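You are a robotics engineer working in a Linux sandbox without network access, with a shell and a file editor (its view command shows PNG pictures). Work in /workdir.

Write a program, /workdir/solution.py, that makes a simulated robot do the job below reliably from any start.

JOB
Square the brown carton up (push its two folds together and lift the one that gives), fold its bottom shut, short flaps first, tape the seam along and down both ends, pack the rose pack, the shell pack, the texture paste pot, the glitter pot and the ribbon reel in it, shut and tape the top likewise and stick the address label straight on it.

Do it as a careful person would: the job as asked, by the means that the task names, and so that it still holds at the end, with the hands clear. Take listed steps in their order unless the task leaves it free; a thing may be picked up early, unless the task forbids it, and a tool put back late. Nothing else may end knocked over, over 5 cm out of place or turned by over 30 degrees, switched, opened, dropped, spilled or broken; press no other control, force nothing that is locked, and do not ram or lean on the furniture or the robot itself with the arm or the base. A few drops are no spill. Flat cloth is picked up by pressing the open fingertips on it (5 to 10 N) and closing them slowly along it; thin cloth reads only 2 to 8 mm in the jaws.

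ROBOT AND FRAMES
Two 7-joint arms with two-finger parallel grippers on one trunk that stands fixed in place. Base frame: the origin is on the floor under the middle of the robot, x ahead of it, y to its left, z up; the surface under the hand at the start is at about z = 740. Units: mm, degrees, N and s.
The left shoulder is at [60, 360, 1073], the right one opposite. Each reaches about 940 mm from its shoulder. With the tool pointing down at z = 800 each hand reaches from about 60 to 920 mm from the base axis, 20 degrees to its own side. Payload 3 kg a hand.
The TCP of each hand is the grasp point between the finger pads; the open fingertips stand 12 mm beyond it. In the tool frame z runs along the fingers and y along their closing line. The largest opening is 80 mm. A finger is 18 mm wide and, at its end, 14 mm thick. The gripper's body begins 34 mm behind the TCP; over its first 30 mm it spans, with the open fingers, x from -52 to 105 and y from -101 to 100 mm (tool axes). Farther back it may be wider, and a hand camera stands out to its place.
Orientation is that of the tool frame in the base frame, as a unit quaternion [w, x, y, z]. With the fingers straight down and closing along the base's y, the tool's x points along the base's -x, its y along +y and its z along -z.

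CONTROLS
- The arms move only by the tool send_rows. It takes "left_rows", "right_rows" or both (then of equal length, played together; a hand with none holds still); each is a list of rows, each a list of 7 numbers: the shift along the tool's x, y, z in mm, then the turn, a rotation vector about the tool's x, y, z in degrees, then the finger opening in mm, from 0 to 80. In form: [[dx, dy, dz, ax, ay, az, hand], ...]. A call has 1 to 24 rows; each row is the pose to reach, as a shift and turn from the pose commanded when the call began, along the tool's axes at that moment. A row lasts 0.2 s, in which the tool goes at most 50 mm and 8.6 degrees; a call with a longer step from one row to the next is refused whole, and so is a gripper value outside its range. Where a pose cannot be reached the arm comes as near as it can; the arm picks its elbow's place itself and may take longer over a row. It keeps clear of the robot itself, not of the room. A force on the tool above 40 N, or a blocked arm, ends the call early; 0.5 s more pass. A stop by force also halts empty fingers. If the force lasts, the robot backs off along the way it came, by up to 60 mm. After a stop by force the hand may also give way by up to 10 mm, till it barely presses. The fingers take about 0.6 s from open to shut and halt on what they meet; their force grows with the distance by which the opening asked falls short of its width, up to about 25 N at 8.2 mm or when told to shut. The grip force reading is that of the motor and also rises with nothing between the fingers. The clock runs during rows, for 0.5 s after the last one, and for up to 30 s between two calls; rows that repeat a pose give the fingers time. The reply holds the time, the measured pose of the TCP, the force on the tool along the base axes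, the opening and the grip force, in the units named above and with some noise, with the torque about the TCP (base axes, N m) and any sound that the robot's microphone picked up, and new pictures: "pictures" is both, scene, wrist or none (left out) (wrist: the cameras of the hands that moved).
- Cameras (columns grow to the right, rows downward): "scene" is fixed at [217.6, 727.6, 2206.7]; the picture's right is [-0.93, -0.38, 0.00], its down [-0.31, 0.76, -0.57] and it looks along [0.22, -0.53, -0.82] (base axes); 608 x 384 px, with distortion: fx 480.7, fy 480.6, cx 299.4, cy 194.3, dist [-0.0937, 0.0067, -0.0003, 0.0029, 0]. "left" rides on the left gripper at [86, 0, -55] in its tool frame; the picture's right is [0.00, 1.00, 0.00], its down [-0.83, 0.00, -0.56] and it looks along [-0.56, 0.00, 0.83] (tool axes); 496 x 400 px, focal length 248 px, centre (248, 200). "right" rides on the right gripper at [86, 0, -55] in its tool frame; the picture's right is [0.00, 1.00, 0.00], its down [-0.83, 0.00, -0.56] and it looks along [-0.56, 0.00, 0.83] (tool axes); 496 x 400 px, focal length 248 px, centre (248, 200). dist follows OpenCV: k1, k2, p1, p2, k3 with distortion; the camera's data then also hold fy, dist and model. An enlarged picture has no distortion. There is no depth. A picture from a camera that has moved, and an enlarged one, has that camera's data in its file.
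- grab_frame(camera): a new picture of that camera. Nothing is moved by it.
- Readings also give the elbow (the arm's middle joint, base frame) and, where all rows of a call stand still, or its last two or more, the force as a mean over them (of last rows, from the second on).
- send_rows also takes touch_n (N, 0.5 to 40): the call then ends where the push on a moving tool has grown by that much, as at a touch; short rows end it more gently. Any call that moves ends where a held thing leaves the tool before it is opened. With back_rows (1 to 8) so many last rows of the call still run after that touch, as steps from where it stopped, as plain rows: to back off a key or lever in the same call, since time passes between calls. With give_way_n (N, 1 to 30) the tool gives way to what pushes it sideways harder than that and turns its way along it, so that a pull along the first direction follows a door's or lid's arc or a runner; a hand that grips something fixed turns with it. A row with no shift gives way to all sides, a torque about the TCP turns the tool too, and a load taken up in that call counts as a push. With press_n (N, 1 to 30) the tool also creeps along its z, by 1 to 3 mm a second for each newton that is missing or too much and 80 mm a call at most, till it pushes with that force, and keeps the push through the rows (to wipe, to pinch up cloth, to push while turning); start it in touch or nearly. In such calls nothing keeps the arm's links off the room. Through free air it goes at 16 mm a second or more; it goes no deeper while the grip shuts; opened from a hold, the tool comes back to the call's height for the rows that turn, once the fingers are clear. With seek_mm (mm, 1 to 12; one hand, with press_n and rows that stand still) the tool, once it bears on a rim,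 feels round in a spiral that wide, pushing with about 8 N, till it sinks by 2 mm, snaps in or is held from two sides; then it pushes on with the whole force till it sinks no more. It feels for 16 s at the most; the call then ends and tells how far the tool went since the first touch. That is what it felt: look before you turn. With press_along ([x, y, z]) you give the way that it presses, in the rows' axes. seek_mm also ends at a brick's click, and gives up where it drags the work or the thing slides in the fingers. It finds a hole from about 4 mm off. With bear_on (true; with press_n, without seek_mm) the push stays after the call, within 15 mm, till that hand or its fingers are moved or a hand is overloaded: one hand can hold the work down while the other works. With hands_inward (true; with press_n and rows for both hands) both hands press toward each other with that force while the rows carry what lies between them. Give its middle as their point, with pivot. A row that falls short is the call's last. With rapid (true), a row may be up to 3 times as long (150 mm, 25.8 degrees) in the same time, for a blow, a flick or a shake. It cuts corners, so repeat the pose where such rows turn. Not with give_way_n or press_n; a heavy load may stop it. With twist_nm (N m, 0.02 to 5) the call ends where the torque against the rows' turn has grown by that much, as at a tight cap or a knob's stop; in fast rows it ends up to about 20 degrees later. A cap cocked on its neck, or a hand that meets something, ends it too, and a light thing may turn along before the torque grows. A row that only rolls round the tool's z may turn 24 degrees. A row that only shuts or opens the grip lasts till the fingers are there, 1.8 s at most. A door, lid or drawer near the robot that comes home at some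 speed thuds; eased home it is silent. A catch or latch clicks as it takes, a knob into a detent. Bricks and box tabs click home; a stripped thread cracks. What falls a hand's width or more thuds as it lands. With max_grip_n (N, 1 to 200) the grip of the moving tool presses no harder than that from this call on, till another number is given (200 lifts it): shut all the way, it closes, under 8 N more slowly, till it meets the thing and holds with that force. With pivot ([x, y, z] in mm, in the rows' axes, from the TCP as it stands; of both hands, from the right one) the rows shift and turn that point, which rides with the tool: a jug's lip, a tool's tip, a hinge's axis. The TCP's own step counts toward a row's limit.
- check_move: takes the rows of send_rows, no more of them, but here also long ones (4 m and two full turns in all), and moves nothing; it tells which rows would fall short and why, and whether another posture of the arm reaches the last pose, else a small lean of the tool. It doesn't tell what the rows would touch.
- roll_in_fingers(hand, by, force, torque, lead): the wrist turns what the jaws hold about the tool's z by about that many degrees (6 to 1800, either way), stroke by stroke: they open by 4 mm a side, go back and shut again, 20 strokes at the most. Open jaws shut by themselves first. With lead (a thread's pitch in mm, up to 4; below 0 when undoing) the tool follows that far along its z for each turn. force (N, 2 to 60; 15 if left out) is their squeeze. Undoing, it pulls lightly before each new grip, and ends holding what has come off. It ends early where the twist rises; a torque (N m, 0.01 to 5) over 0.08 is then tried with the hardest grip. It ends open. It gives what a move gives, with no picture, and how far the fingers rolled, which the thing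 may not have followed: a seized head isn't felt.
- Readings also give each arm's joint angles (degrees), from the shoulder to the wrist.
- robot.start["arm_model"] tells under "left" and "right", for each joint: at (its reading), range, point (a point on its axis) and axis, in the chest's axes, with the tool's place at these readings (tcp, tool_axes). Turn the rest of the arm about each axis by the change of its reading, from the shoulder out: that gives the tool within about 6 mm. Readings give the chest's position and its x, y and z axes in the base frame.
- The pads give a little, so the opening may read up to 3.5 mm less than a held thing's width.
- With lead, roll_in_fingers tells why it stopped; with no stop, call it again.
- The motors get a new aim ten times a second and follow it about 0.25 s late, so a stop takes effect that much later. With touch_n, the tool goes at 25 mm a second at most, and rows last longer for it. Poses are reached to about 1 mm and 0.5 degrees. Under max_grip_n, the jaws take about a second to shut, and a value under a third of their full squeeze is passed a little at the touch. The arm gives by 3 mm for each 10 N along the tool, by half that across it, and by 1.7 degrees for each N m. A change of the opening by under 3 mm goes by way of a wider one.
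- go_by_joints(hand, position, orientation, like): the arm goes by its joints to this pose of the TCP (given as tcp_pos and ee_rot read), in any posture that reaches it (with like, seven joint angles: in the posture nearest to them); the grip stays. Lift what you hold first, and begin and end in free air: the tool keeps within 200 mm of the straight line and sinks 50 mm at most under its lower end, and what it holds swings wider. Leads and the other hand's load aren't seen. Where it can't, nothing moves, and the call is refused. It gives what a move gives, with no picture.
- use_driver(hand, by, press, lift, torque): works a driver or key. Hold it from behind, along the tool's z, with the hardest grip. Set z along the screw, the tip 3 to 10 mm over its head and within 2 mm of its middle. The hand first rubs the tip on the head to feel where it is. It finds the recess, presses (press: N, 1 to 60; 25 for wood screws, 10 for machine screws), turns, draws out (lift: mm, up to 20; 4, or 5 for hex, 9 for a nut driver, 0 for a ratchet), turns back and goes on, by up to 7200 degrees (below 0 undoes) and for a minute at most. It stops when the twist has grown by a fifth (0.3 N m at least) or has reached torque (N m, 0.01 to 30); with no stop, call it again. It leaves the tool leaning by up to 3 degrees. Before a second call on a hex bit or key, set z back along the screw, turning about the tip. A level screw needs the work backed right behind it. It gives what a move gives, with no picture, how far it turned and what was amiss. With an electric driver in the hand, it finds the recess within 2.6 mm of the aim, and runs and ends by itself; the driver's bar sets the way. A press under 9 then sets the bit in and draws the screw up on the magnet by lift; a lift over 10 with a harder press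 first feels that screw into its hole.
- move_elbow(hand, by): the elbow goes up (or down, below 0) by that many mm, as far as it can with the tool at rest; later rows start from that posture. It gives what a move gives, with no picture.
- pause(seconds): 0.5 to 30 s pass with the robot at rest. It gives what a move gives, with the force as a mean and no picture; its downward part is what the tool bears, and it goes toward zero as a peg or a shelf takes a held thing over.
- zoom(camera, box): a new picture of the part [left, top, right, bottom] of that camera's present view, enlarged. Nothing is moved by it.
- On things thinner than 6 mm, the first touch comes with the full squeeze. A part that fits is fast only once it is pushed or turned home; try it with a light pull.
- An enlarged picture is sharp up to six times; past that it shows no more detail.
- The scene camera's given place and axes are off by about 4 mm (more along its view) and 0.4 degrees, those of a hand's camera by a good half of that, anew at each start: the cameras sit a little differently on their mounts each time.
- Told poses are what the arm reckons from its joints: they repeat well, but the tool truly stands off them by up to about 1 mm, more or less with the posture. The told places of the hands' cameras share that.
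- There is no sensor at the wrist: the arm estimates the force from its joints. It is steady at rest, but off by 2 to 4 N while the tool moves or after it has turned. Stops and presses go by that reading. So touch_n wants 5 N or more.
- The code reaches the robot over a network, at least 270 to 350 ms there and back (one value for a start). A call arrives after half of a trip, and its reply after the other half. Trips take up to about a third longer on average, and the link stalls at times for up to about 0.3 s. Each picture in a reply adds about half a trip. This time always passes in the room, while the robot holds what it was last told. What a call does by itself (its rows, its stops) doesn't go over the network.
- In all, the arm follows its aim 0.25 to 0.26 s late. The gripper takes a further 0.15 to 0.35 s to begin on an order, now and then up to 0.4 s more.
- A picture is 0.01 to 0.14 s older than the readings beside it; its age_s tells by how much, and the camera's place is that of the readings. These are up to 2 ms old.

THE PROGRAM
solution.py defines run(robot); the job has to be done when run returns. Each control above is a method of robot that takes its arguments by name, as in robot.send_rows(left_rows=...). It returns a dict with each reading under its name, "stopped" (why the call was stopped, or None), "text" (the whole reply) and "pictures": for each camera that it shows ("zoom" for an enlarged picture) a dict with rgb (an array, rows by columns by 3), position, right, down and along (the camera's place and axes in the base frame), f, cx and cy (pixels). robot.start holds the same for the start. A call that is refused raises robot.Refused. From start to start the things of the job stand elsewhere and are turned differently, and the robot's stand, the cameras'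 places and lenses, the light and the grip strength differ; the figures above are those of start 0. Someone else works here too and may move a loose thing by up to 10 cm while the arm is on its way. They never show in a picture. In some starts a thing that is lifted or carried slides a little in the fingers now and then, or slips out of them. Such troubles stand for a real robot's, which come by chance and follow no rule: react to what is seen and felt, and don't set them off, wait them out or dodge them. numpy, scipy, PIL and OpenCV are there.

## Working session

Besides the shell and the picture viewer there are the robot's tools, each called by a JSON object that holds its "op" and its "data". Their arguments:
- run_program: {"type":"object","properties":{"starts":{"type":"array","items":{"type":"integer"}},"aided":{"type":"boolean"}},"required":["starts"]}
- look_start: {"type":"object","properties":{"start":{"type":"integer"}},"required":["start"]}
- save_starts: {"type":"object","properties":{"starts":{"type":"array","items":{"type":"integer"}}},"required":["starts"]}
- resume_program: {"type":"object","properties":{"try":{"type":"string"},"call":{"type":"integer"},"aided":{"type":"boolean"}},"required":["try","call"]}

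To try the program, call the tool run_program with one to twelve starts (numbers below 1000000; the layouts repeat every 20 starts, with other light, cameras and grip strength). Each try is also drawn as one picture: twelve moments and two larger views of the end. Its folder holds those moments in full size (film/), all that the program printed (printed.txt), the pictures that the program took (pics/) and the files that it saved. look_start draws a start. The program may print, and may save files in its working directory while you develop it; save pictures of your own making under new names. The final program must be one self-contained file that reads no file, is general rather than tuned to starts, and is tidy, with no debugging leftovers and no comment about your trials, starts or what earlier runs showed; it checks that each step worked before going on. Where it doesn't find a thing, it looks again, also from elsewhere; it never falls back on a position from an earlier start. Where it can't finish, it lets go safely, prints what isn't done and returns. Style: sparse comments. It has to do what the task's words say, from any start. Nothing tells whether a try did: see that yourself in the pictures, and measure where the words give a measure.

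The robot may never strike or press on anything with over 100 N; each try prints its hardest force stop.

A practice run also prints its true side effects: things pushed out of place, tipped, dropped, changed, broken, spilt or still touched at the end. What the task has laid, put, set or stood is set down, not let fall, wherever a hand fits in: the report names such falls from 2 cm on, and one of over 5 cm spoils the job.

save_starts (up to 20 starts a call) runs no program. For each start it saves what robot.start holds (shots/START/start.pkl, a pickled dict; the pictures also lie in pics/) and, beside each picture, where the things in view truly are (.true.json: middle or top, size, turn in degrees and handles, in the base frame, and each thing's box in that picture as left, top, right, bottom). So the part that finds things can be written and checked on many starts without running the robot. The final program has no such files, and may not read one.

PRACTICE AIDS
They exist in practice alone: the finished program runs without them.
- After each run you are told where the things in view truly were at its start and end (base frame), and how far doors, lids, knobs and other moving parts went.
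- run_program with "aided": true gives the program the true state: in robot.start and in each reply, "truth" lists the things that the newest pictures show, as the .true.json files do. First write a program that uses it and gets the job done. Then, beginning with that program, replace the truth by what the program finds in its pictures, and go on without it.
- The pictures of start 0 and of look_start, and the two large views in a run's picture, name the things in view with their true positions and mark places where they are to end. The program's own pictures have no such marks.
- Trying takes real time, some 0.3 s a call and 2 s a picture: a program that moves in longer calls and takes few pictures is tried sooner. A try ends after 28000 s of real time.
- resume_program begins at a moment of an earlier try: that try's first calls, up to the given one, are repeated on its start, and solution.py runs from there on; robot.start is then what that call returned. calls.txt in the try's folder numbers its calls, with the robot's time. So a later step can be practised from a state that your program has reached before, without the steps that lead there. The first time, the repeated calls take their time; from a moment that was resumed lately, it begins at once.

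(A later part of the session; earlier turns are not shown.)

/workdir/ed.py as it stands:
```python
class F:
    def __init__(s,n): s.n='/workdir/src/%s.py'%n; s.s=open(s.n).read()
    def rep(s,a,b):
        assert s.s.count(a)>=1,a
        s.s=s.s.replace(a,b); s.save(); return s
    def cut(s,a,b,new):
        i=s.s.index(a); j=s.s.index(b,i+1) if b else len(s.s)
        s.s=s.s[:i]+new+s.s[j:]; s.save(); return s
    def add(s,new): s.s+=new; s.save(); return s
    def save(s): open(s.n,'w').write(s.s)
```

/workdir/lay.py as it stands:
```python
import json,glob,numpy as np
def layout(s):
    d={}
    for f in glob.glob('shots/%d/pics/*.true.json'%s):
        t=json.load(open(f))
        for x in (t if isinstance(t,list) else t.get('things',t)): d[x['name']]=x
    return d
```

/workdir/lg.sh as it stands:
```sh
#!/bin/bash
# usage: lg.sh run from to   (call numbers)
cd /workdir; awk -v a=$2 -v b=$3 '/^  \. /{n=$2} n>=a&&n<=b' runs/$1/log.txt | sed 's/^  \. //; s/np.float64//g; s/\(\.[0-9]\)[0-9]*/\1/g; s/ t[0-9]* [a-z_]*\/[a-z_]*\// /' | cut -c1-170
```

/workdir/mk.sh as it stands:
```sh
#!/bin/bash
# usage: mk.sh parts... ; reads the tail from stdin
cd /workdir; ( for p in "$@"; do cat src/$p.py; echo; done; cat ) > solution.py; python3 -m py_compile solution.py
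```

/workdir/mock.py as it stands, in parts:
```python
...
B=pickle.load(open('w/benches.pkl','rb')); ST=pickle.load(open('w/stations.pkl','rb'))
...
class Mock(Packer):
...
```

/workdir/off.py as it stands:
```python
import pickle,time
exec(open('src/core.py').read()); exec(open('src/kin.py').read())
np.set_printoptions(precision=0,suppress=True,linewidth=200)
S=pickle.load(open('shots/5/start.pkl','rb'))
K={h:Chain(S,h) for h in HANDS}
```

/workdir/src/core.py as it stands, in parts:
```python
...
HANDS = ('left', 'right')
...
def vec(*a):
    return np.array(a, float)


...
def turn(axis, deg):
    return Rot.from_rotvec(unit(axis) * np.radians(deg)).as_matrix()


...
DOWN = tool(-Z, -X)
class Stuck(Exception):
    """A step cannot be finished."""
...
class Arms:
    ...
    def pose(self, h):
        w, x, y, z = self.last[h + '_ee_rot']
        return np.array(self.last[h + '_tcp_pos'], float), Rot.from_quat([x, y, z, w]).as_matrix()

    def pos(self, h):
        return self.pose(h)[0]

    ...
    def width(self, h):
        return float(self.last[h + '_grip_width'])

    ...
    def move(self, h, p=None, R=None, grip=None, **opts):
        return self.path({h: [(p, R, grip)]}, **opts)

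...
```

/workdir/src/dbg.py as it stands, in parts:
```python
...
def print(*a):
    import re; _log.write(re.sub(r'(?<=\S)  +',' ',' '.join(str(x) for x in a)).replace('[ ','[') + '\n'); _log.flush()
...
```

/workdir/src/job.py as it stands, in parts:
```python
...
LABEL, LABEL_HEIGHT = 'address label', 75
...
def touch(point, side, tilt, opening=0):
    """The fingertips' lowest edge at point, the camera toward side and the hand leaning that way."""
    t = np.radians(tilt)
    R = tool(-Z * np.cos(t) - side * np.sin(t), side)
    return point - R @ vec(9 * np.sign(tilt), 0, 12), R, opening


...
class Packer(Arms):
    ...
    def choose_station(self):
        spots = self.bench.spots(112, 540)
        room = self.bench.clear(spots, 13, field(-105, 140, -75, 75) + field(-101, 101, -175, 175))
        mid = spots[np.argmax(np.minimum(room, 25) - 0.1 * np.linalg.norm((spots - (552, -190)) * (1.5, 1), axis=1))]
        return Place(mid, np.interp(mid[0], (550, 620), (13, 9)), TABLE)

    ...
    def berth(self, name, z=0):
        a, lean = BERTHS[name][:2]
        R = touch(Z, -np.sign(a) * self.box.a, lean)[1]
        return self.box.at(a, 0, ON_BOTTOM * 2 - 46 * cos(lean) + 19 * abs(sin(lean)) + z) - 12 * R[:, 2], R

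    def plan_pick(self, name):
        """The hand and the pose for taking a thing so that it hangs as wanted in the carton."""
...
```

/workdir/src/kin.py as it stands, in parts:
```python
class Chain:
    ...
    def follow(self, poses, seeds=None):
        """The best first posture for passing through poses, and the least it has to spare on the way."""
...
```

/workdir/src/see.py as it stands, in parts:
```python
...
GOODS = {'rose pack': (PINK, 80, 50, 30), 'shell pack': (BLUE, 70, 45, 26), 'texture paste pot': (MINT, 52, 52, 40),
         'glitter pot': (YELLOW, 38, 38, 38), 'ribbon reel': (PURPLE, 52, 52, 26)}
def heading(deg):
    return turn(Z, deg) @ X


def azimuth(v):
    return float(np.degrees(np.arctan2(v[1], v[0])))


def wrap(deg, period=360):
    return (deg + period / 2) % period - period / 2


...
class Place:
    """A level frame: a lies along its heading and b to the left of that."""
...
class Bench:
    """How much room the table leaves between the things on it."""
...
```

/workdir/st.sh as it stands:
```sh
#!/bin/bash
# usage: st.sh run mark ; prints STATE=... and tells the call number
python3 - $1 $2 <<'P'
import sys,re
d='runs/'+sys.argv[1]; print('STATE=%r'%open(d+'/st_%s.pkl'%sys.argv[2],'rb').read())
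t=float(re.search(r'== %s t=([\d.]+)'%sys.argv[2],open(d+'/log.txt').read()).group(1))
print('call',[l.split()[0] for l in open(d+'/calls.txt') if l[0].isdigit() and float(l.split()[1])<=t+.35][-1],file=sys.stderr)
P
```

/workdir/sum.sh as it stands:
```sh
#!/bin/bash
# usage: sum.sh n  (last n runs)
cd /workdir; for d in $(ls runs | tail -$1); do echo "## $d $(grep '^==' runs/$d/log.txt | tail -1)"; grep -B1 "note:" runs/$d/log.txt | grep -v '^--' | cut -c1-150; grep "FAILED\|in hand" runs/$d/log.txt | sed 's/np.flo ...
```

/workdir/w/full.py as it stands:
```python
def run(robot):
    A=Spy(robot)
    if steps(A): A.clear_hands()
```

View /workdir/runs/065_start201/film.png

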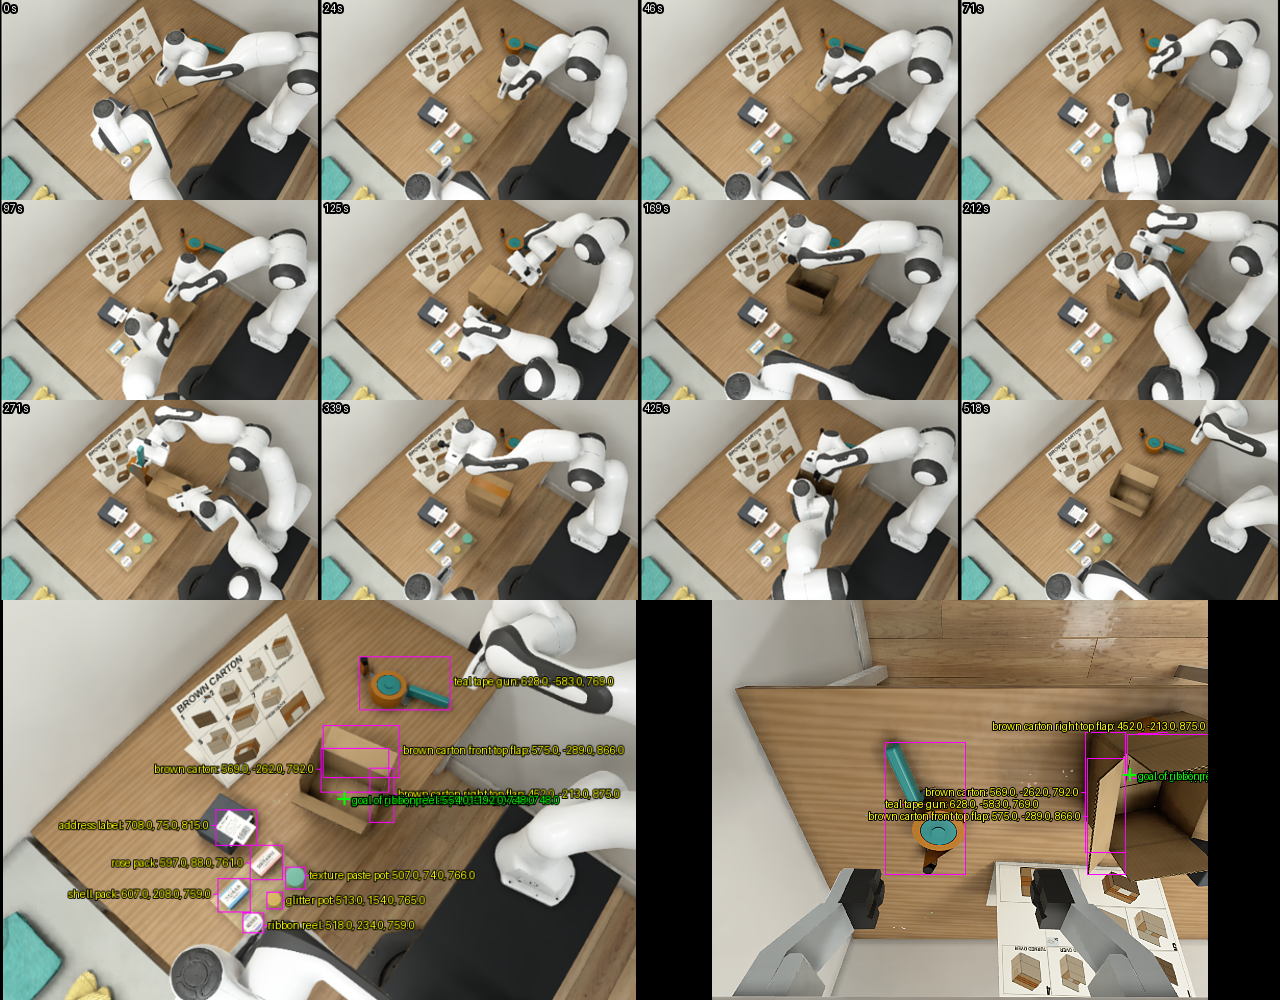

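```bash
cd /workdir && cat mock.py; sed -n 1,30p offv.py
```

```text
import sys,traceback
exec(open('off.py').read()); exec(open('src/see.py').read()); exec(open('src/job.py').read())
from lay import layout
B=pickle.load(open('w/benches.pkl','rb')); ST=pickle.load(open('w/stations.pkl','rb'))
LIM=5
class Rb:
    start=S
    class Refused(Exception): pass
class Mock(Packer):
    def __init__(s):
        super().__init__(Rb); s.last=dict(S,stopped=None,text='heard: rip snap'); s.low={}; s.jumps=[]; s.rowsn=0
    def put(s,h,p,R,q):
        s.last[h+'_tcp_pos']=p; s.last[h+'_ee_rot']=quat(R); s.last[h+'_joint angles']=q; s.aim[h]=(p,R)
    def who(s):
        st=[x for x in traceback.extract_stack() if x.name not in('who','play','path','move','jump','ready','<module>','go','roll','both','rise')]
        return '/'.join(x.name for x in st[-2:])+':%d'%st[-1].lineno
    def play(s,tracks,jolts=0,**o):
        for h,t in tracks.items():
            q=s.joints(h)[None]; p0,R0=s.pose(h)
            for i,(p,R,g) in enumerate(t):
                if i<len(t)-1 and np.linalg.norm(p-p0)<50 and np.linalg.norm(R-R0)<.3: continue
                p0,R0=p,R; q,sp=s.chain[h].inverse(p,R,q,7)
                if sp[0]<LIM: k=h[0]+' '+s.who()+' j%d'%(np.argmin(np.r_[np.minimum(q[0]-s.chain[h].lo,s.chain[h].hi-q[0]),(q[0,3]-28)/2])+1); s.low[k]=min(s.low.get(k,99),round(sp[0]))
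            s.put(h,p,R,q[0]); s.grip[h]=g; s.last[h+'_grip_width']=max(g,22) if 'gun' in s.who() else g
        return o.get('touch_n',99)<10
    def jump(s,h,p,R,like):
        s.jumps.append('%s %s %.0f'%(h[0],s.who(),np.abs(like-s.joints(h)).max())); s.put(h,p,R,like)
        sp=s.chain[h].inverse(p,R,like[None],3)[1][0]
        if sp<5: s.low[h[0]+' J '+s.who()]=round(sp)
    def shot(s,h): return None
    def find(s,name): return s.things[name]
find_box=lambda shot,near,*a: near
gun_in_hand=lambda *a:(0,0)
is_taped=lambda *a: True
def go(n):
    global find_gun,find_flat,find_label
    A=Mock(); b=A.bench=Bench.__new__(Bench); b.__dict__=B[n]
    G=pickle.load(open('w/guns.pkl','rb'))[n]; A.gun=Place(*G[0],TABLE); A.box=Place(*G[1],TABLE)
    find_gun=lambda *a:A.gun
    A.things={k:Place(v[0],wrap(v[1],180),v[0][2]) for k,v in ST[n]['tops'].items() if v}
    A.station=A.choose_station(); A.box=A.choose_bed()
    it=iter([A.things.get(LABEL),None]); find_label=lambda shot,near,w: next(it,Place(near,A.box.deg,near[2]))
    A.park('left'); A.peer('right',A.box.at(z=400))
    for name,f,*a in A.steps()[2:]:
        if name.startswith('pack') or f==A.label and LABEL not in A.things: continue
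        f(*a)
    A.clear_hands()
    print(n,A.station.mid[:2],A.low,len(A.jumps))
    return A
from tools import *
from lay import layout
import time
for f in ('core','kin','see'): exec(open('src/%s.py'%f).read())
np.set_printoptions(precision=1,suppress=True,linewidth=200)
def offs(s):
    st=pickle.load(open('shots/%d/start.pkl'%s,'rb'))
    return [lens_offset([st['pictures'][h],load('sv/%s_%d.pkl'%(k,s))]) for h,k in zip(HANDS,('a0','a1'))]
def shots(s,w=1):
    o=offs(s); return [Shot(load('sv/%s_%d.pkl'%(k,s)),80,w*(o[i] if o[i] is not None else 0*X)) for k,i in (('a0',0),('a1',1),('b0',0))]
def u8(a,lo,hi): return np.uint8(np.clip((np.nan_to_num(a)-lo)/(hi-lo),0,1)*255)
def sheet(ims,c,name='w/a.png'):
    ims=list(ims); ims+=[ims[0]*0]*(-len(ims)%c)
    Image.fromarray(np.vstack([np.hstack(ims[i:i+c]) for i in range(0,len(ims),c)])).save(name)
def pshot(f):
    p=load('runs/%s.pkl'%f); return Shot(p,p['opening'],p['lens'],p['wood']),p
```

```bash
cd /workdir && cat > packmock.py <<'E'
exec(open('mock.py').read())
def prep(n):
    A=Mock(); b=A.bench=Bench.__new__(Bench); b.__dict__=B[n]
    A.things={k:Place(v[0],wrap(v[1],180),v[0][2]) for k,v in ST[n]['tops'].items() if v}
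    A.box=A.station=A.choose_station(); return A
E
python3 - <<'E'
exec(open('packmock.py').read())
import time
for n in range(20):
    A=prep(n); s='%d %s'%(n,A.box.mid[:2]); t=time.time()
    for name in GOODS:
        if name not in A.things: s+=' --'; continue
        try:
            h,poses=A.plan_pick(name); R=poses[2][1]
            s+=' %s%.0f'%(h[0],A.chain[h].follow(poses)[1])+('(t%.0f)'%np.degrees(np.arccos(-R[2,2])) if 'pack' in name else '')
        except Stuck: s+=' OUT'
        del A.things[name]
    print(s,'%.1fs'%(time.time()-t))
E
```

```text
0 [ 559. -280.] r19(t25) r20(t35) OUT r16 r13 4.9s
1 [ 550. -192.] r9(t25) l20(t35) r30 r24 r16 1.0s
2 [ 550. -208.] r25(t25) l17(t35) l18 l21 r25 2.0s
3 [ 571. -304.] r24(t25) r26(t35) r13 r24 r22 1.7s
4 [ 559. -192.] l22(t25) l18(t35) l19 l22 l23 1.3s
5 [ 550. -192.] r16(t25) l20(t35) l21 r25 r29 1.1s
6 [ 611. -288.] r17(t12) r9(t8) r12 r26 r15 3.3s
7 [ 550. -192.] l23(t25) l20(t35) l20 l23 r23 0.8s
8 [ 550. -192.] r34(t0) l20(t35) l21 r34 r20 0.8s
9 [ 550. -192.] l23(t25) l20(t35) l21 l23 l18 1.1s
10 [ 550. -272.] r19(t25) r34(t35) r18 r21 r25 1.2s
11 [ 561. -192.] l22(t25) l18(t35) l19 l22 r28 1.1s
12 [ 561. -192.] r26(t25) l18(t35) l19 l22 r30 1.0s
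13 [ 559. -192.] l22(t26) l18(t35) l19 l22 r11 2.8s
14 [ 550. -192.] l23(t25) l19(t35) l10 l10 l10 1.6s
15 [ 540. -200.] l23(t25) r41(t35) r23 r26 r29 1.0s
16 [ 550. -192.] r26(t25) l20(t35) r24 l19 l15 2.0s
17 [ 550. -208.] l21(t25) r28(t35) l18 l21 r28 1.2s
18 [ 611. -248.] r18(t25) r8(t0) r9 r28 r29 3.7s
19 [ 550. -192.] l23(t25) l18(t35) r24 r20 r22 1.5s
```

```bash
cd /workdir && python3 - <<'E'
exec(open('packmock.py').read())
A=prep(0); name='texture paste pot'; top=A.things[name]
for h in HANDS:
    c=A.chain[h]
    print(h,'berth',[ (c.follow([A.berth(name,z)])) for z in (0,190)])
    for deg in range(0,360,45):
        R=touch(Z,heading(deg),10)[1]; p=top.mid-12*Z-12*R[:,2]; look = turn(Z, azimuth(-R[:, 0])) @ turn(Y, 15) @ DOWN
        print(deg,[round(c.follow([x])[1]) for x in [(top.mid+z*Z-35*look[:,0],look) for z in (230,95)]+[(p,R),(p+230*Z,R)]],end=' ')
    print()
E
```

```text
left berth [(array([ 55.,  80., -14.,  28.,   5.,  67.,  63.]), np.float64(-5.092482053382902)), (array([53., 64., -8., 30., -2., 79., 63.]), np.float64(-7.36244490271878))]
0 [46, 47, 32, 30] 45 [40, 41, 35, 33] 90 [30, 33, 38, 37] 135 [22, 25, 41, 40] 180 [21, 25, 41, 40] 225 [29, 32, 35, 37] 270 [25, 31, 26, 26] 315 [30, 26, 25, 26] 
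right berth [(array([  8.,  25.,   1., 132.,   1.,  13.,  -4.]), np.float64(42.24838938920422)), (array([  8.,   2.,   2., 130.,   1.,  38.,  -4.]), np.float64(44.43554939974973))]
0 [27, 28, -3, -8] 45 [28, 30, -6, -12] 90 [18, 23, -11, -9] 135 [-1, 10, 14, 11] 180 [-22, -13, 21, 19] 225 [-31, -27, 22, 21] 270 [-16, -10, 19, 17] 315 [12, 16, 12, 7] 
```

```bash
cd /workdir && python3 - <<'E'
from ed import F
F('job').rep("""            look = turn(Z, azimuth(-R[:, 0])) @ turn(Y, 15) @ DOWN
            poses = [(top.mid + z * Z - 35 * look[:, 0], look) for z in (230, 95)]
            poses += [(p, R), (p + 230 * Z, R), self.berth(name, 190), self.berth(name)]
            spare, h = max((self.chain[h].follow(poses)[1], h) for h in HANDS)
            if spare > 8:
                return h, poses
""","""            for tip in (-15, 10):
                look = touch(Z, heading(azimuth(R[:, 0])), tip)[1]
                poses = [(top.mid + z * Z - 35 * look[:, 0], look) for z in (230, 95)]
                poses += [(p, R), (p + 230 * Z, R), self.berth(name, 190), self.berth(name)]
                spare, h = max((self.chain[h].follow(poses)[1], h) for h in HANDS)
                if spare > 8:
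                    return h, poses
""")
E
./mk.sh core kin see job dbg spy < w/full.py
```

```text
(no output)
```

{"op": "run_program", "data": {"starts": [201,200], "aided": true}}

```text
start 201: the program ran to its end; ended at 461 s after 186 calls; force stops 2, the hardest at 40 N; side effects: ck flowers broken; picture: runs/066_start201/film.png
truly, at the start (base frame, mm): brown carton middle [657.0, -148.0, 742.0], turned -114.0 degrees; rose pack middle [599.0, 88.0, 761.0], turned 86.0 degrees; brown carton inside top [616.0, -130.0, 813.0], turned -114.0 degrees; shell pack middle [607.0, 208.0, 759.0], turned 86.0 degrees; texture paste pot middle [507.0, 74.0, 766.0], turned 86.0 degrees; glitter pot middle [513.0, 154.0, 765.0], turned 86.0 degrees; ribbon reel middle [518.0, 234.0, 759.0], turned 86.0 degrees; address label middle [708.0, 75.0, 815.0], turned -83.0 degrees; brown carton back bottom flap middle [521.0, -241.0, 751.0], turned to 0.0 degrees (shut 90.0, open 0.0); brown carton back wall middle [600.0, -276.0, 751.0], turned to 178.0 degrees (shut 90.0, open 0.0); brown carton front bottom flap middle [578.0, -113.0, 742.0], turned to 0.0 degrees (shut 90.0, open 0.0); brown carton left bottom flap middle [594.0, -87.0, 748.0], turned to 0.0 degrees (shut 90.0, open 0.0); brown carton left wall middle [669.0, -121.0, 748.0], turned to 2.0 degrees (shut 90.0, open 0.0); order board middle [558.0, 151.0, 743.0], turned 86.0 degrees; brown carton back top flap middle [679.0, -311.0, 751.0], turned to 0.0 degrees (shut 90.0, open 0.0); brown carton front top flap middle [736.0, -183.0, 742.0], turned to 0.0 degrees (shut 90.0, open 0.0)
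truly, at the end (base frame, mm): brown carton middle [568.0, -262.0, 792.0], turned -168.0 degrees; rose pack middle [597.0, 88.0, 761.0], turned 86.0 degrees; brown carton inside top [553.0, -191.0, 748.0], turned -168.0 degrees; shell pack middle [607.0, 208.0, 759.0], turned 86.0 degrees; texture paste pot middle [507.0, 75.0, 766.0], turned 86.0 degrees; glitter pot middle [513.0, 154.0, 765.0], turned 86.0 degrees; ribbon reel middle [518.0, 234.0, 759.0], turned 86.0 degrees; address label middle [708.0, 75.0, 815.0], turned -83.0 degrees; brown carton back top flap middle [526.0, -96.0, 866.0], turned to -49.2 degrees (shut 90.0, open 0.0); order board middle [558.0, 151.0, 743.0], turned 86.0 degrees; label feeder middle [746.0, 79.0, 777.0], turned -83.0 degrees; brown carton left top flap middle [650.0, -170.0, 875.0], turned to 0.0 degrees (shut 90.0, open 0.0); brown carton back wall middle [532.0, -122.0, 792.0], turned to 92.4 degrees (shut 90.0, open 0.0); brown carton left wall middle [650.0, -170.0, 792.0], turned to 87.6 degrees (shut 90.0, open 0.0); brown carton right top flap middle [451.0, -214.0, 875.0], turned to 0.1 degrees (shut 90.0, open 0.0); brown carton back bottom flap middle [540.0, -157.0, 742.0], turned to 90.1 degrees (shut 90.0, open 0.0)
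truly, parts that move: brown carton back bottom flap turns from 90 (shut) to 0 (open) degrees: 0 at the start, -1.5 to 90.3 on the way, 90.1 at the end; brown carton back wall turns from 90 (shut) to 0 (open) degrees: 178 at the start, 45 to 178 on the way, 92.4 at the end; brown carton front bottom flap turns from 90 (shut) to 0 (open) degrees: 0 at the start, -0.9 to 90.3 on the way, 90.2 at the end; brown carton left bottom flap turns from 90 (shut) to 0 (open) degrees: 0 at the start, 0 to 113.8 on the way, 89.8 at the end; brown carton left wall turns from 90 (shut) to 0 (open) degrees: 2 at the start, 2 to 135 on the way, 87.6 at the end; brown carton back top flap turns from 90 (shut) to 0 (open) degrees: 0 at the start, -97.2 to 2.3 on the way, -49.2 at the end; brown carton front top flap turns from 90 (shut) to 0 (open) degrees: 0 at the start, -98.5 to 2.2 on the way, -50.3 at the end; brown carton left top flap turns from 90 (shut) to 0 (open) degrees: 0 at the start, 0 to 0 on the way, 0 at the end

start 200: the program ran to its end; ended at 1017 s after 408 calls; force stops 0; side effects: none; picture: runs/066_start200/film.png
truly, at the start (base frame, mm): brown carton middle [626.0, -282.0, 742.0], turned -112.0 degrees; rose pack middle [578.0, 127.0, 761.0], turned -101.0 degrees; brown carton inside top [585.0, -265.0, 813.0], turned -112.0 degrees; shell pack middle [556.0, 9.0, 759.0], turned -101.0 degrees; texture paste pot middle [670.0, 129.0, 766.0], turned -101.0 degrees; glitter pot middle [655.0, 51.0, 765.0], turned -101.0 degrees; ribbon reel middle [640.0, -28.0, 759.0], turned -101.0 degrees; address label middle [756.0, 55.0, 815.0], turned -91.0 degrees; order board middle [611.0, 59.0, 743.0], turned -101.0 degrees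; brown carton back bottom flap middle [494.0, -379.0, 751.0], turned to 0.0 degrees (shut 90.0, open 0.0); brown carton right bottom flap middle [486.0, -408.0, 744.0], turned to -0.0 degrees (shut 90.0, open 0.0); brown carton front bottom flap middle [546.0, -249.0, 742.0], turned to 0.0 degrees (shut 90.0, open 0.0); brown carton left bottom flap middle [561.0, -223.0, 748.0], turned to 0.0 degrees (shut 90.0, open 0.0); brown carton back wall middle [574.0, -411.0, 751.0], turned to 178.0 degrees (shut 90.0, open 0.0); brown carton right wall middle [562.0, -439.0, 744.0], turned to 2.0 degrees (shut 90.0, open 0.0); brown carton left wall middle [637.0, -254.0, 748.0], turned to 2.0 degrees (shut 90.0, open 0.0)
truly, at the end (base frame, mm): brown carton middle [579.0, -343.0, 792.0], turned -166.0 degrees; address label middle [549.0, -244.0, 845.0], turned -77.0 degrees; brown carton right top flap middle [494.0, -290.0, 839.0], turned to 89.9 degrees (shut 90.0, open 0.0); brown carton front top flap middle [570.0, -309.0, 843.0], turned to 90.2 degrees (shut 90.0, open 0.0); brown carton right wall middle [460.0, -300.0, 792.0], turned to 87.7 degrees (shut 90.0, open 0.0); brown carton back top flap middle [547.0, -240.0, 843.0], turned to 90.2 degrees (shut 90.0, open 0.0)
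truly, parts that move: brown carton back bottom flap turns from 90 (shut) to 0 (open) degrees: 0 at the start, -1.5 to 90.3 on the way, 90 at the end; brown carton right bottom flap turns from 90 (shut) to 0 (open) degrees: -0 at the start, -0 to 113.6 on the way, 89.7 at the end; brown carton front bottom flap turns from 90 (shut) to 0 (open) degrees: 0 at the start, -1.2 to 90.3 on the way, 90 at the end; brown carton left bottom flap turns from 90 (shut) to 0 (open) degrees: 0 at the start, 0 to 113.1 on the way, 89.7 at the end; brown carton back wall turns from 90 (shut) to 0 (open) degrees: 178 at the start, 45 to 178 on the way, 92.3 at the end; brown carton right wall turns from 90 (shut) to 0 (open) degrees: 2 at the start, 2 to 135 on the way, 87.7 at the end; brown carton left wall turns from 90 (shut) to 0 (open) degrees: 2 at the start, 2 to 135 on the way, 87.7 at the end; brown carton back top flap turns from 90 (shut) to 0 (open) degrees: 0 at the start, -96.5 to 90.3 on the way, 90.2 at the end
```

```bash
cd /workdir; ./sum.sh 2; ./lg.sh 066_start201 172 190;  python3 - 066_start200 < tails.py
```

```text
## 066_start200 == label t=1012.2
    in hand ((-0.2), (-0.5)) (array([-28.2, 17.3, -0.4]), 90) grip 27.5
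    in hand ((0.7), (0.1)) (array([-27.8, 16.9, 0.6]), 91) grip 27.7
## 066_start201 == spread t=423.2
  . 27 t55 square:746 | l [538 -83 753] F[0 3 0] w11.8 | r [534 -396 819] F[1 -2 0] w62.8
   note: stopped in row 5 (left hand): the force on the tool passed its limit at 40 N (the readings are from after the stop); the commanded pose is no
  . 28 t56 square:746 | l [537 -85 753] F[-1 4 1] w0.0 | r [535 -396 824] F[0 -3 1] w62.8
   note: stopped in row 4 (left hand): the force on the tool passed its limit at 40 N (the readings are from after the stop); the commanded pose is no
  . 183 t459 hunt/park/rise:612 | r [597 123 1049] F[0 0 -1] w64.3
   note: right hand out of reach, approached as far as the arm can: row 8 (row 8: the arm is stretched; short by 11.0 mm and 0.0 degrees)
    in hand ((-0.2), (-0.8)) (array([-29.2, 17.4, 0.3]), 90) grip 39.9
FAILED rose Stuck('a pose is out of reach') pack:1115/take:1071/find:1030/hunt:1024/park:617/rise:612/move:140/path:137/play:111
172 rise:612 | l [634 86 1060] F[1 -2 -2] w79.8
173 ready:162 | l [410 361 1120] F[0 0 0] w79.8
174 ready:162 | r [604 122 998] F[2 -1 0] w79.8
175 t443 pack/take:1077 | r [601 122 862] F[2 -1 0] w79.8
  p22 right pack/take
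177 t446 pack/take:1082 | r [596 85 797] F[2 -1 -1] w0.0
178 t447 pack/take:1083 | r [597 86 792] F[-1 0 2] w0.0
179 t450 pack/take:1086 | r [599 122 803] F[0 0 0] w63.9
180 t451 pack/take:1087 | r [600 123 778] F[-1 -1 5] w63.9
181 t454 pack/take:1089 | r [599 122 778] F[0 1 4] w42.4 heard: crack
182 t456 pack/take:1091 | r [599 122 778] F[0 0 1] w64.3
183 rise:612 | r [597 123 1049] F[0 0 -1] w64.3
   note: right hand out of reach, approached as far as the arm can: row 8 (row 8: the arm is stretched; short by 11.0 mm and 0.0 degrees)
FAILED rose Stuck('a pose is out of reach') pack:1115/take:1071/find:1030/hunt:1024/park:617/rise:612/move:140/path:137/play:111
      true [550. -192. 792.] az -168 up -1.0 th 88 kb=90 kt=-49 
      true [550. -192. 792.] az -168 up -1.0 th 88 kb=90 kt=-49 
      true [550. -192. 792.] az -168 up -1.0 th 88 kb=90 kt=-49 
066_start200: tape1 near 63mm(1.12) tape1 far 64mm(1.02) tape2 near 100mm(0.99) tape2 far 100mm(1.03) label [-1.2 32.4] -1.2 deg
```

```bash
cd /workdir && sed -n 746p solution.py | cut -c1-120; ./lg.sh 066_start201 18 36;  ./lg.sh 066_start200 18 32 | grep "square:74[56]"
```

```text
            self.path({'right': [hook(crease + swing(deg) - newtons / 1.3 * flat.a, np.interp(deg, (12, 62), (70, 40)))]
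18 t38 square/ready:162 | l [534 -94 862] F[1 0 -1] w80.0
19 t40 square:736 | l [534 -94 764] F[0 1 -1] w0.0 | r [534 -431 767] F[0 1 0] w70.0
20 t42 square:737 | l [533 -94 753] F[-1 0 2] w0.0
21 t43 square:739 | l [535 -94 753] F[0 0 0] w0.0
22 t46 square:740 | r [534 -412 767] F[0 0 0] w70.0
23 t48 square:743 | r [534 -403 767] F[0 -18 0] w72.0
24 t49 square:746 | l [538 -83 753] F[0 21 4] w0.0 | r [534 -400 768] F[0 -26 0] w73.0
25 t51 square:746 | l [538 -83 753] F[0 22 4] w0.0 | r [534 -398 778] F[0 -23 0] w72.9
26 t53 square:746 | l [538 -83 753] F[1 21 4] w0.0 | r [535 -396 798] F[0 -19 1] w72.5
27 t55 square:746 | l [538 -83 753] F[0 3 0] w11.8 | r [534 -396 819] F[1 -2 0] w62.8
   note: stopped in row 5 (left hand): the force on the tool passed its limit at 40 N (the readings are from after the stop); the commanded pose is now the measured one
28 t56 square:746 | l [537 -85 753] F[-1 4 1] w0.0 | r [535 -396 824] F[0 -3 1] w62.8
   note: stopped in row 4 (left hand): the force on the tool passed its limit at 40 N (the readings are from after the stop); the commanded pose is now the measured one
29 t58 square:746 | l [537 -87 754] F[1 16 2] w0.0 | r [535 -393 828] F[0 -12 3] w63.8
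30 t60 square:746 | l [535 -91 754] F[0 8 0] w0.0 | r [535 -374 866] F[0 -6 3] w50.4
31 t62 square:746 | l [535 -92 754] F[0 4 0] w0.0 | r [534 -346 888] F[0 -4 2] w40.6
32 t64 square:746 | l [534 -91 754] F[0 4 0] w0.0 | r [534 -312 901] F[0 -5 0] w40.9
33 t66 square:748 | r [534 -313 899] F[0 -1 2] w40.6
34 t67 square:750 | r [534 -310 898] F[-4 -5 11] w40.9
35 t70 square:751 | l [533 21 883] F[1 0 0] w0.0
36 t75 square:752 | r [534 -184 861] F[0 -2 5] w40.4
24 t46 square:746 | l [549 -171 753] F[0 18 4] w0.0 | r [527 -485 770] F[-2 -25 0] w74.0
25 t48 square:746 | l [549 -170 753] F[0 18 4] w0.0 | r [526 -484 780] F[-2 -25 0] w74.0
26 t50 square:746 | l [549 -170 753] F[0 18 3] w0.0 | r [527 -482 798] F[-1 -19 2] w73.0
27 t52 square:746 | l [548 -173 753] F[2 12 1] w0.0 | r [527 -479 827] F[-1 -12 3] w63.8
28 t54 square:746 | l [546 -176 754] F[0 6 0] w0.0 | r [528 -460 864] F[0 -5 0] w50.4
29 t56 square:746 | l [546 -176 754] F[0 4 -2] w0.0 | r [530 -432 888] F[0 -4 1] w40.8
30 t59 square:746 | l [546 -175 754] F[1 4 -2] w0.0 | r [531 -399 901] F[0 -5 1] w40.8
```

```bash
cd /workdir && python3 - <<'E'
from ed import F
F('core').rep('''class Slipped(Stuck):''','''class Short(Stuck):
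    """An arm has not quite reached its pose."""


class Slipped(Stuck):''').rep("""            if why or short:
                raise Stuck(why or 'a pose is out of reach')
""","""            if why or short:
                raise Stuck(why) if why else Short('a pose is out of reach')
""")
F('job').rep("""        if p[2] < z - 5:
            self.move(h, vec(p[0], p[1], z))
""","""        if p[2] < z - 5:
            with suppress(Short):
                self.move(h, vec(p[0], p[1], z))
""").rep("        p, R = self.pose(h)\n        if p[2] < z - 5","        p = self.pos(h)\n        if p[2] < z - 5").rep("""        self.move(h, grip=0, hold=2)
        if abs(self.width(h) + 1.5""","""        self.move(h, grip=0, hold=2, max_grip_n=GENTLE)
        if abs(self.width(h) + 1.5""").rep("""        self.move(h, *self.berth(name, 190))
        return held""","""        self.move(h, *self.berth(name, 190), max_grip_n=FIRM)
        return held""").rep("""            self.move('right', grip=0, hold=2)
            if 18 <""","""            self.move('right', grip=0, hold=2, max_grip_n=FIRM)
            if 18 <""").rep("LABEL, LABEL_HEIGHT = 'address label', 75\n","LABEL, LABEL_HEIGHT = 'address label', 75\nGENTLE, FIRM = 19, 200\n").rep("0, z), -flat.a, tilt)","0, z), -flat.a, tilt, 24)")
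E
(./st.sh 066_start201 spread; echo "def run(robot):
    A=Spy(robot); A.restore(STATE)
    if steps(A,'rose'): A.clear_hands()") | ./mk.sh core kin see job dbg spy
```

```text
call 166
```

{"op": "resume_program", "data": {"try": "066_start201", "call": 166, "aided": true}}

```text
start 201: the program ran to its end; ended at 978 s after 239 calls; force stops 2, the hardest at 40 N; side effects: rose pack was let fall 2 cm into its place; picture: runs/067_start201/film.png
truly, at the start (base frame, mm): brown carton middle [657.0, -148.0, 742.0], turned -114.0 degrees; rose pack middle [599.0, 88.0, 761.0], turned 86.0 degrees; brown carton inside top [616.0, -130.0, 813.0], turned -114.0 degrees; shell pack middle [607.0, 208.0, 759.0], turned 86.0 degrees; texture paste pot middle [507.0, 74.0, 766.0], turned 86.0 degrees; glitter pot middle [513.0, 154.0, 765.0], turned 86.0 degrees; ribbon reel middle [518.0, 234.0, 759.0], turned 86.0 degrees; address label middle [708.0, 75.0, 815.0], turned -83.0 degrees; brown carton back bottom flap middle [521.0, -241.0, 751.0], turned to 0.0 degrees (shut 90.0, open 0.0); brown carton back wall middle [600.0, -276.0, 751.0], turned to 178.0 degrees (shut 90.0, open 0.0); brown carton front bottom flap middle [578.0, -113.0, 742.0], turned to 0.0 degrees (shut 90.0, open 0.0); brown carton left bottom flap middle [594.0, -87.0, 748.0], turned to 0.0 degrees (shut 90.0, open 0.0); brown carton left wall middle [669.0, -121.0, 748.0], turned to 2.0 degrees (shut 90.0, open 0.0); order board middle [558.0, 151.0, 743.0], turned 86.0 degrees; brown carton back top flap middle [679.0, -311.0, 751.0], turned to 0.0 degrees (shut 90.0, open 0.0); brown carton front top flap middle [736.0, -183.0, 742.0], turned to 0.0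 degrees (shut 90.0, open 0.0)
truly, at the end (base frame, mm): brown carton middle [566.0, -260.0, 792.0], turned -166.0 degrees; address label middle [535.0, -160.0, 845.0], turned -76.0 degrees; brown carton right top flap middle [481.0, -206.0, 839.0], turned to 89.9 degrees (shut 90.0, open 0.0); brown carton front top flap middle [557.0, -226.0, 843.0], turned to 90.2 degrees (shut 90.0, open 0.0); teal tape gun middle [632.0, -582.0, 769.0], turned 16.0 degrees; brown carton right wall middle [447.0, -216.0, 792.0], turned to 87.6 degrees (shut 90.0, open 0.0)
truly, parts that move: brown carton back bottom flap turns from 90 (shut) to 0 (open) degrees: 0 at the start, -1.5 to 90.3 on the way, 90 at the end; brown carton back wall turns from 90 (shut) to 0 (open) degrees: 178 at the start, 45 to 178 on the way, 92.4 at the end; brown carton front bottom flap turns from 90 (shut) to 0 (open) degrees: 0 at the start, -0.9 to 90.3 on the way, 90 at the end; brown carton left bottom flap turns from 90 (shut) to 0 (open) degrees: 0 at the start, 0 to 113.8 on the way, 89.7 at the end; brown carton left wall turns from 90 (shut) to 0 (open) degrees: 2 at the start, 2 to 135 on the way, 87.6 at the end; brown carton back top flap turns from 90 (shut) to 0 (open) degrees: 0 at the start, -97.2 to 90.3 on the way, 90.2 at the end; brown carton front top flap turns from 90 (shut) to 0 (open) degrees: 0 at the start, -98.5 to 90.3 on the way, 90.2 at the end; brown carton left top flap turns from 90 (shut) to 0 (open) degrees: 0 at the start, -1.1 to 110.4 on the way, 89.9 at the end
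```

```bash
cd /workdir; ./sum.sh 1; python3 - $(ls runs | tail -1) < tails.py; grep "stow\|crack\|thud" runs/$(ls runs | tail -1)/log.txt | cut -c5-100 | head -12
```

```text
## 067_start201 == label t=972.6
    in hand ((-0.0), (-1.3)) (array([-28.6, 17.2, -0.9]), 90) grip 40.4
067_start201: tape2 near 100mm(1.09) tape2 far 100mm(1.02) label [-2.4 33.5] 0.2 deg
16 t460 pack/stow:1104 | r [497 -204 1005] F[0 0 0] w48.9
17 t462 pack/stow:1105 | r [497 -204 865] F[0 0 0] w48.9
18 t465 pack/stow:1106 | r [500 -203 814] F[-1 -1 18] w48.9
19 t468 pack/stow:1109 | r [501 -202 821] F[-1 -2 4] w57.9
20 t470 pack/stow:1110 | r [497 -204 1004] F[0 -1 -2] w57.9
38 t510 pack/stow:1104 | l [599 -180 1004] F[1 1 -2] w44.4
39 t512 pack/stow:1105 | l [599 -181 863] F[0 2 -1] w44.4
40 t515 pack/stow:1106 | l [600 -183 815] F[-1 2 14] w44.4
41 t518 pack/stow:1109 | l [601 -184 822] F[-1 3 2] w53.4
42 t520 pack/stow:1110 | l [599 -181 1004] F[0 1 -2] w53.4
57 t551 pack/stow:1104 | l [598 -180 1005] F[0 -2 -3] w50.9
58 t553 pack/stow:1105 | l [597 -181 865] F[0 -2 -2] w50.9
```

```bash
cd /workdir && python3 - <<'E'
from ed import F
F('job').rep("(-56, 10, 35, 10, 29)","(-56, 10, 32, 8, 30)")
E
./mk.sh core kin see job dbg spy < w/full.py
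```

```text
(no output)
```

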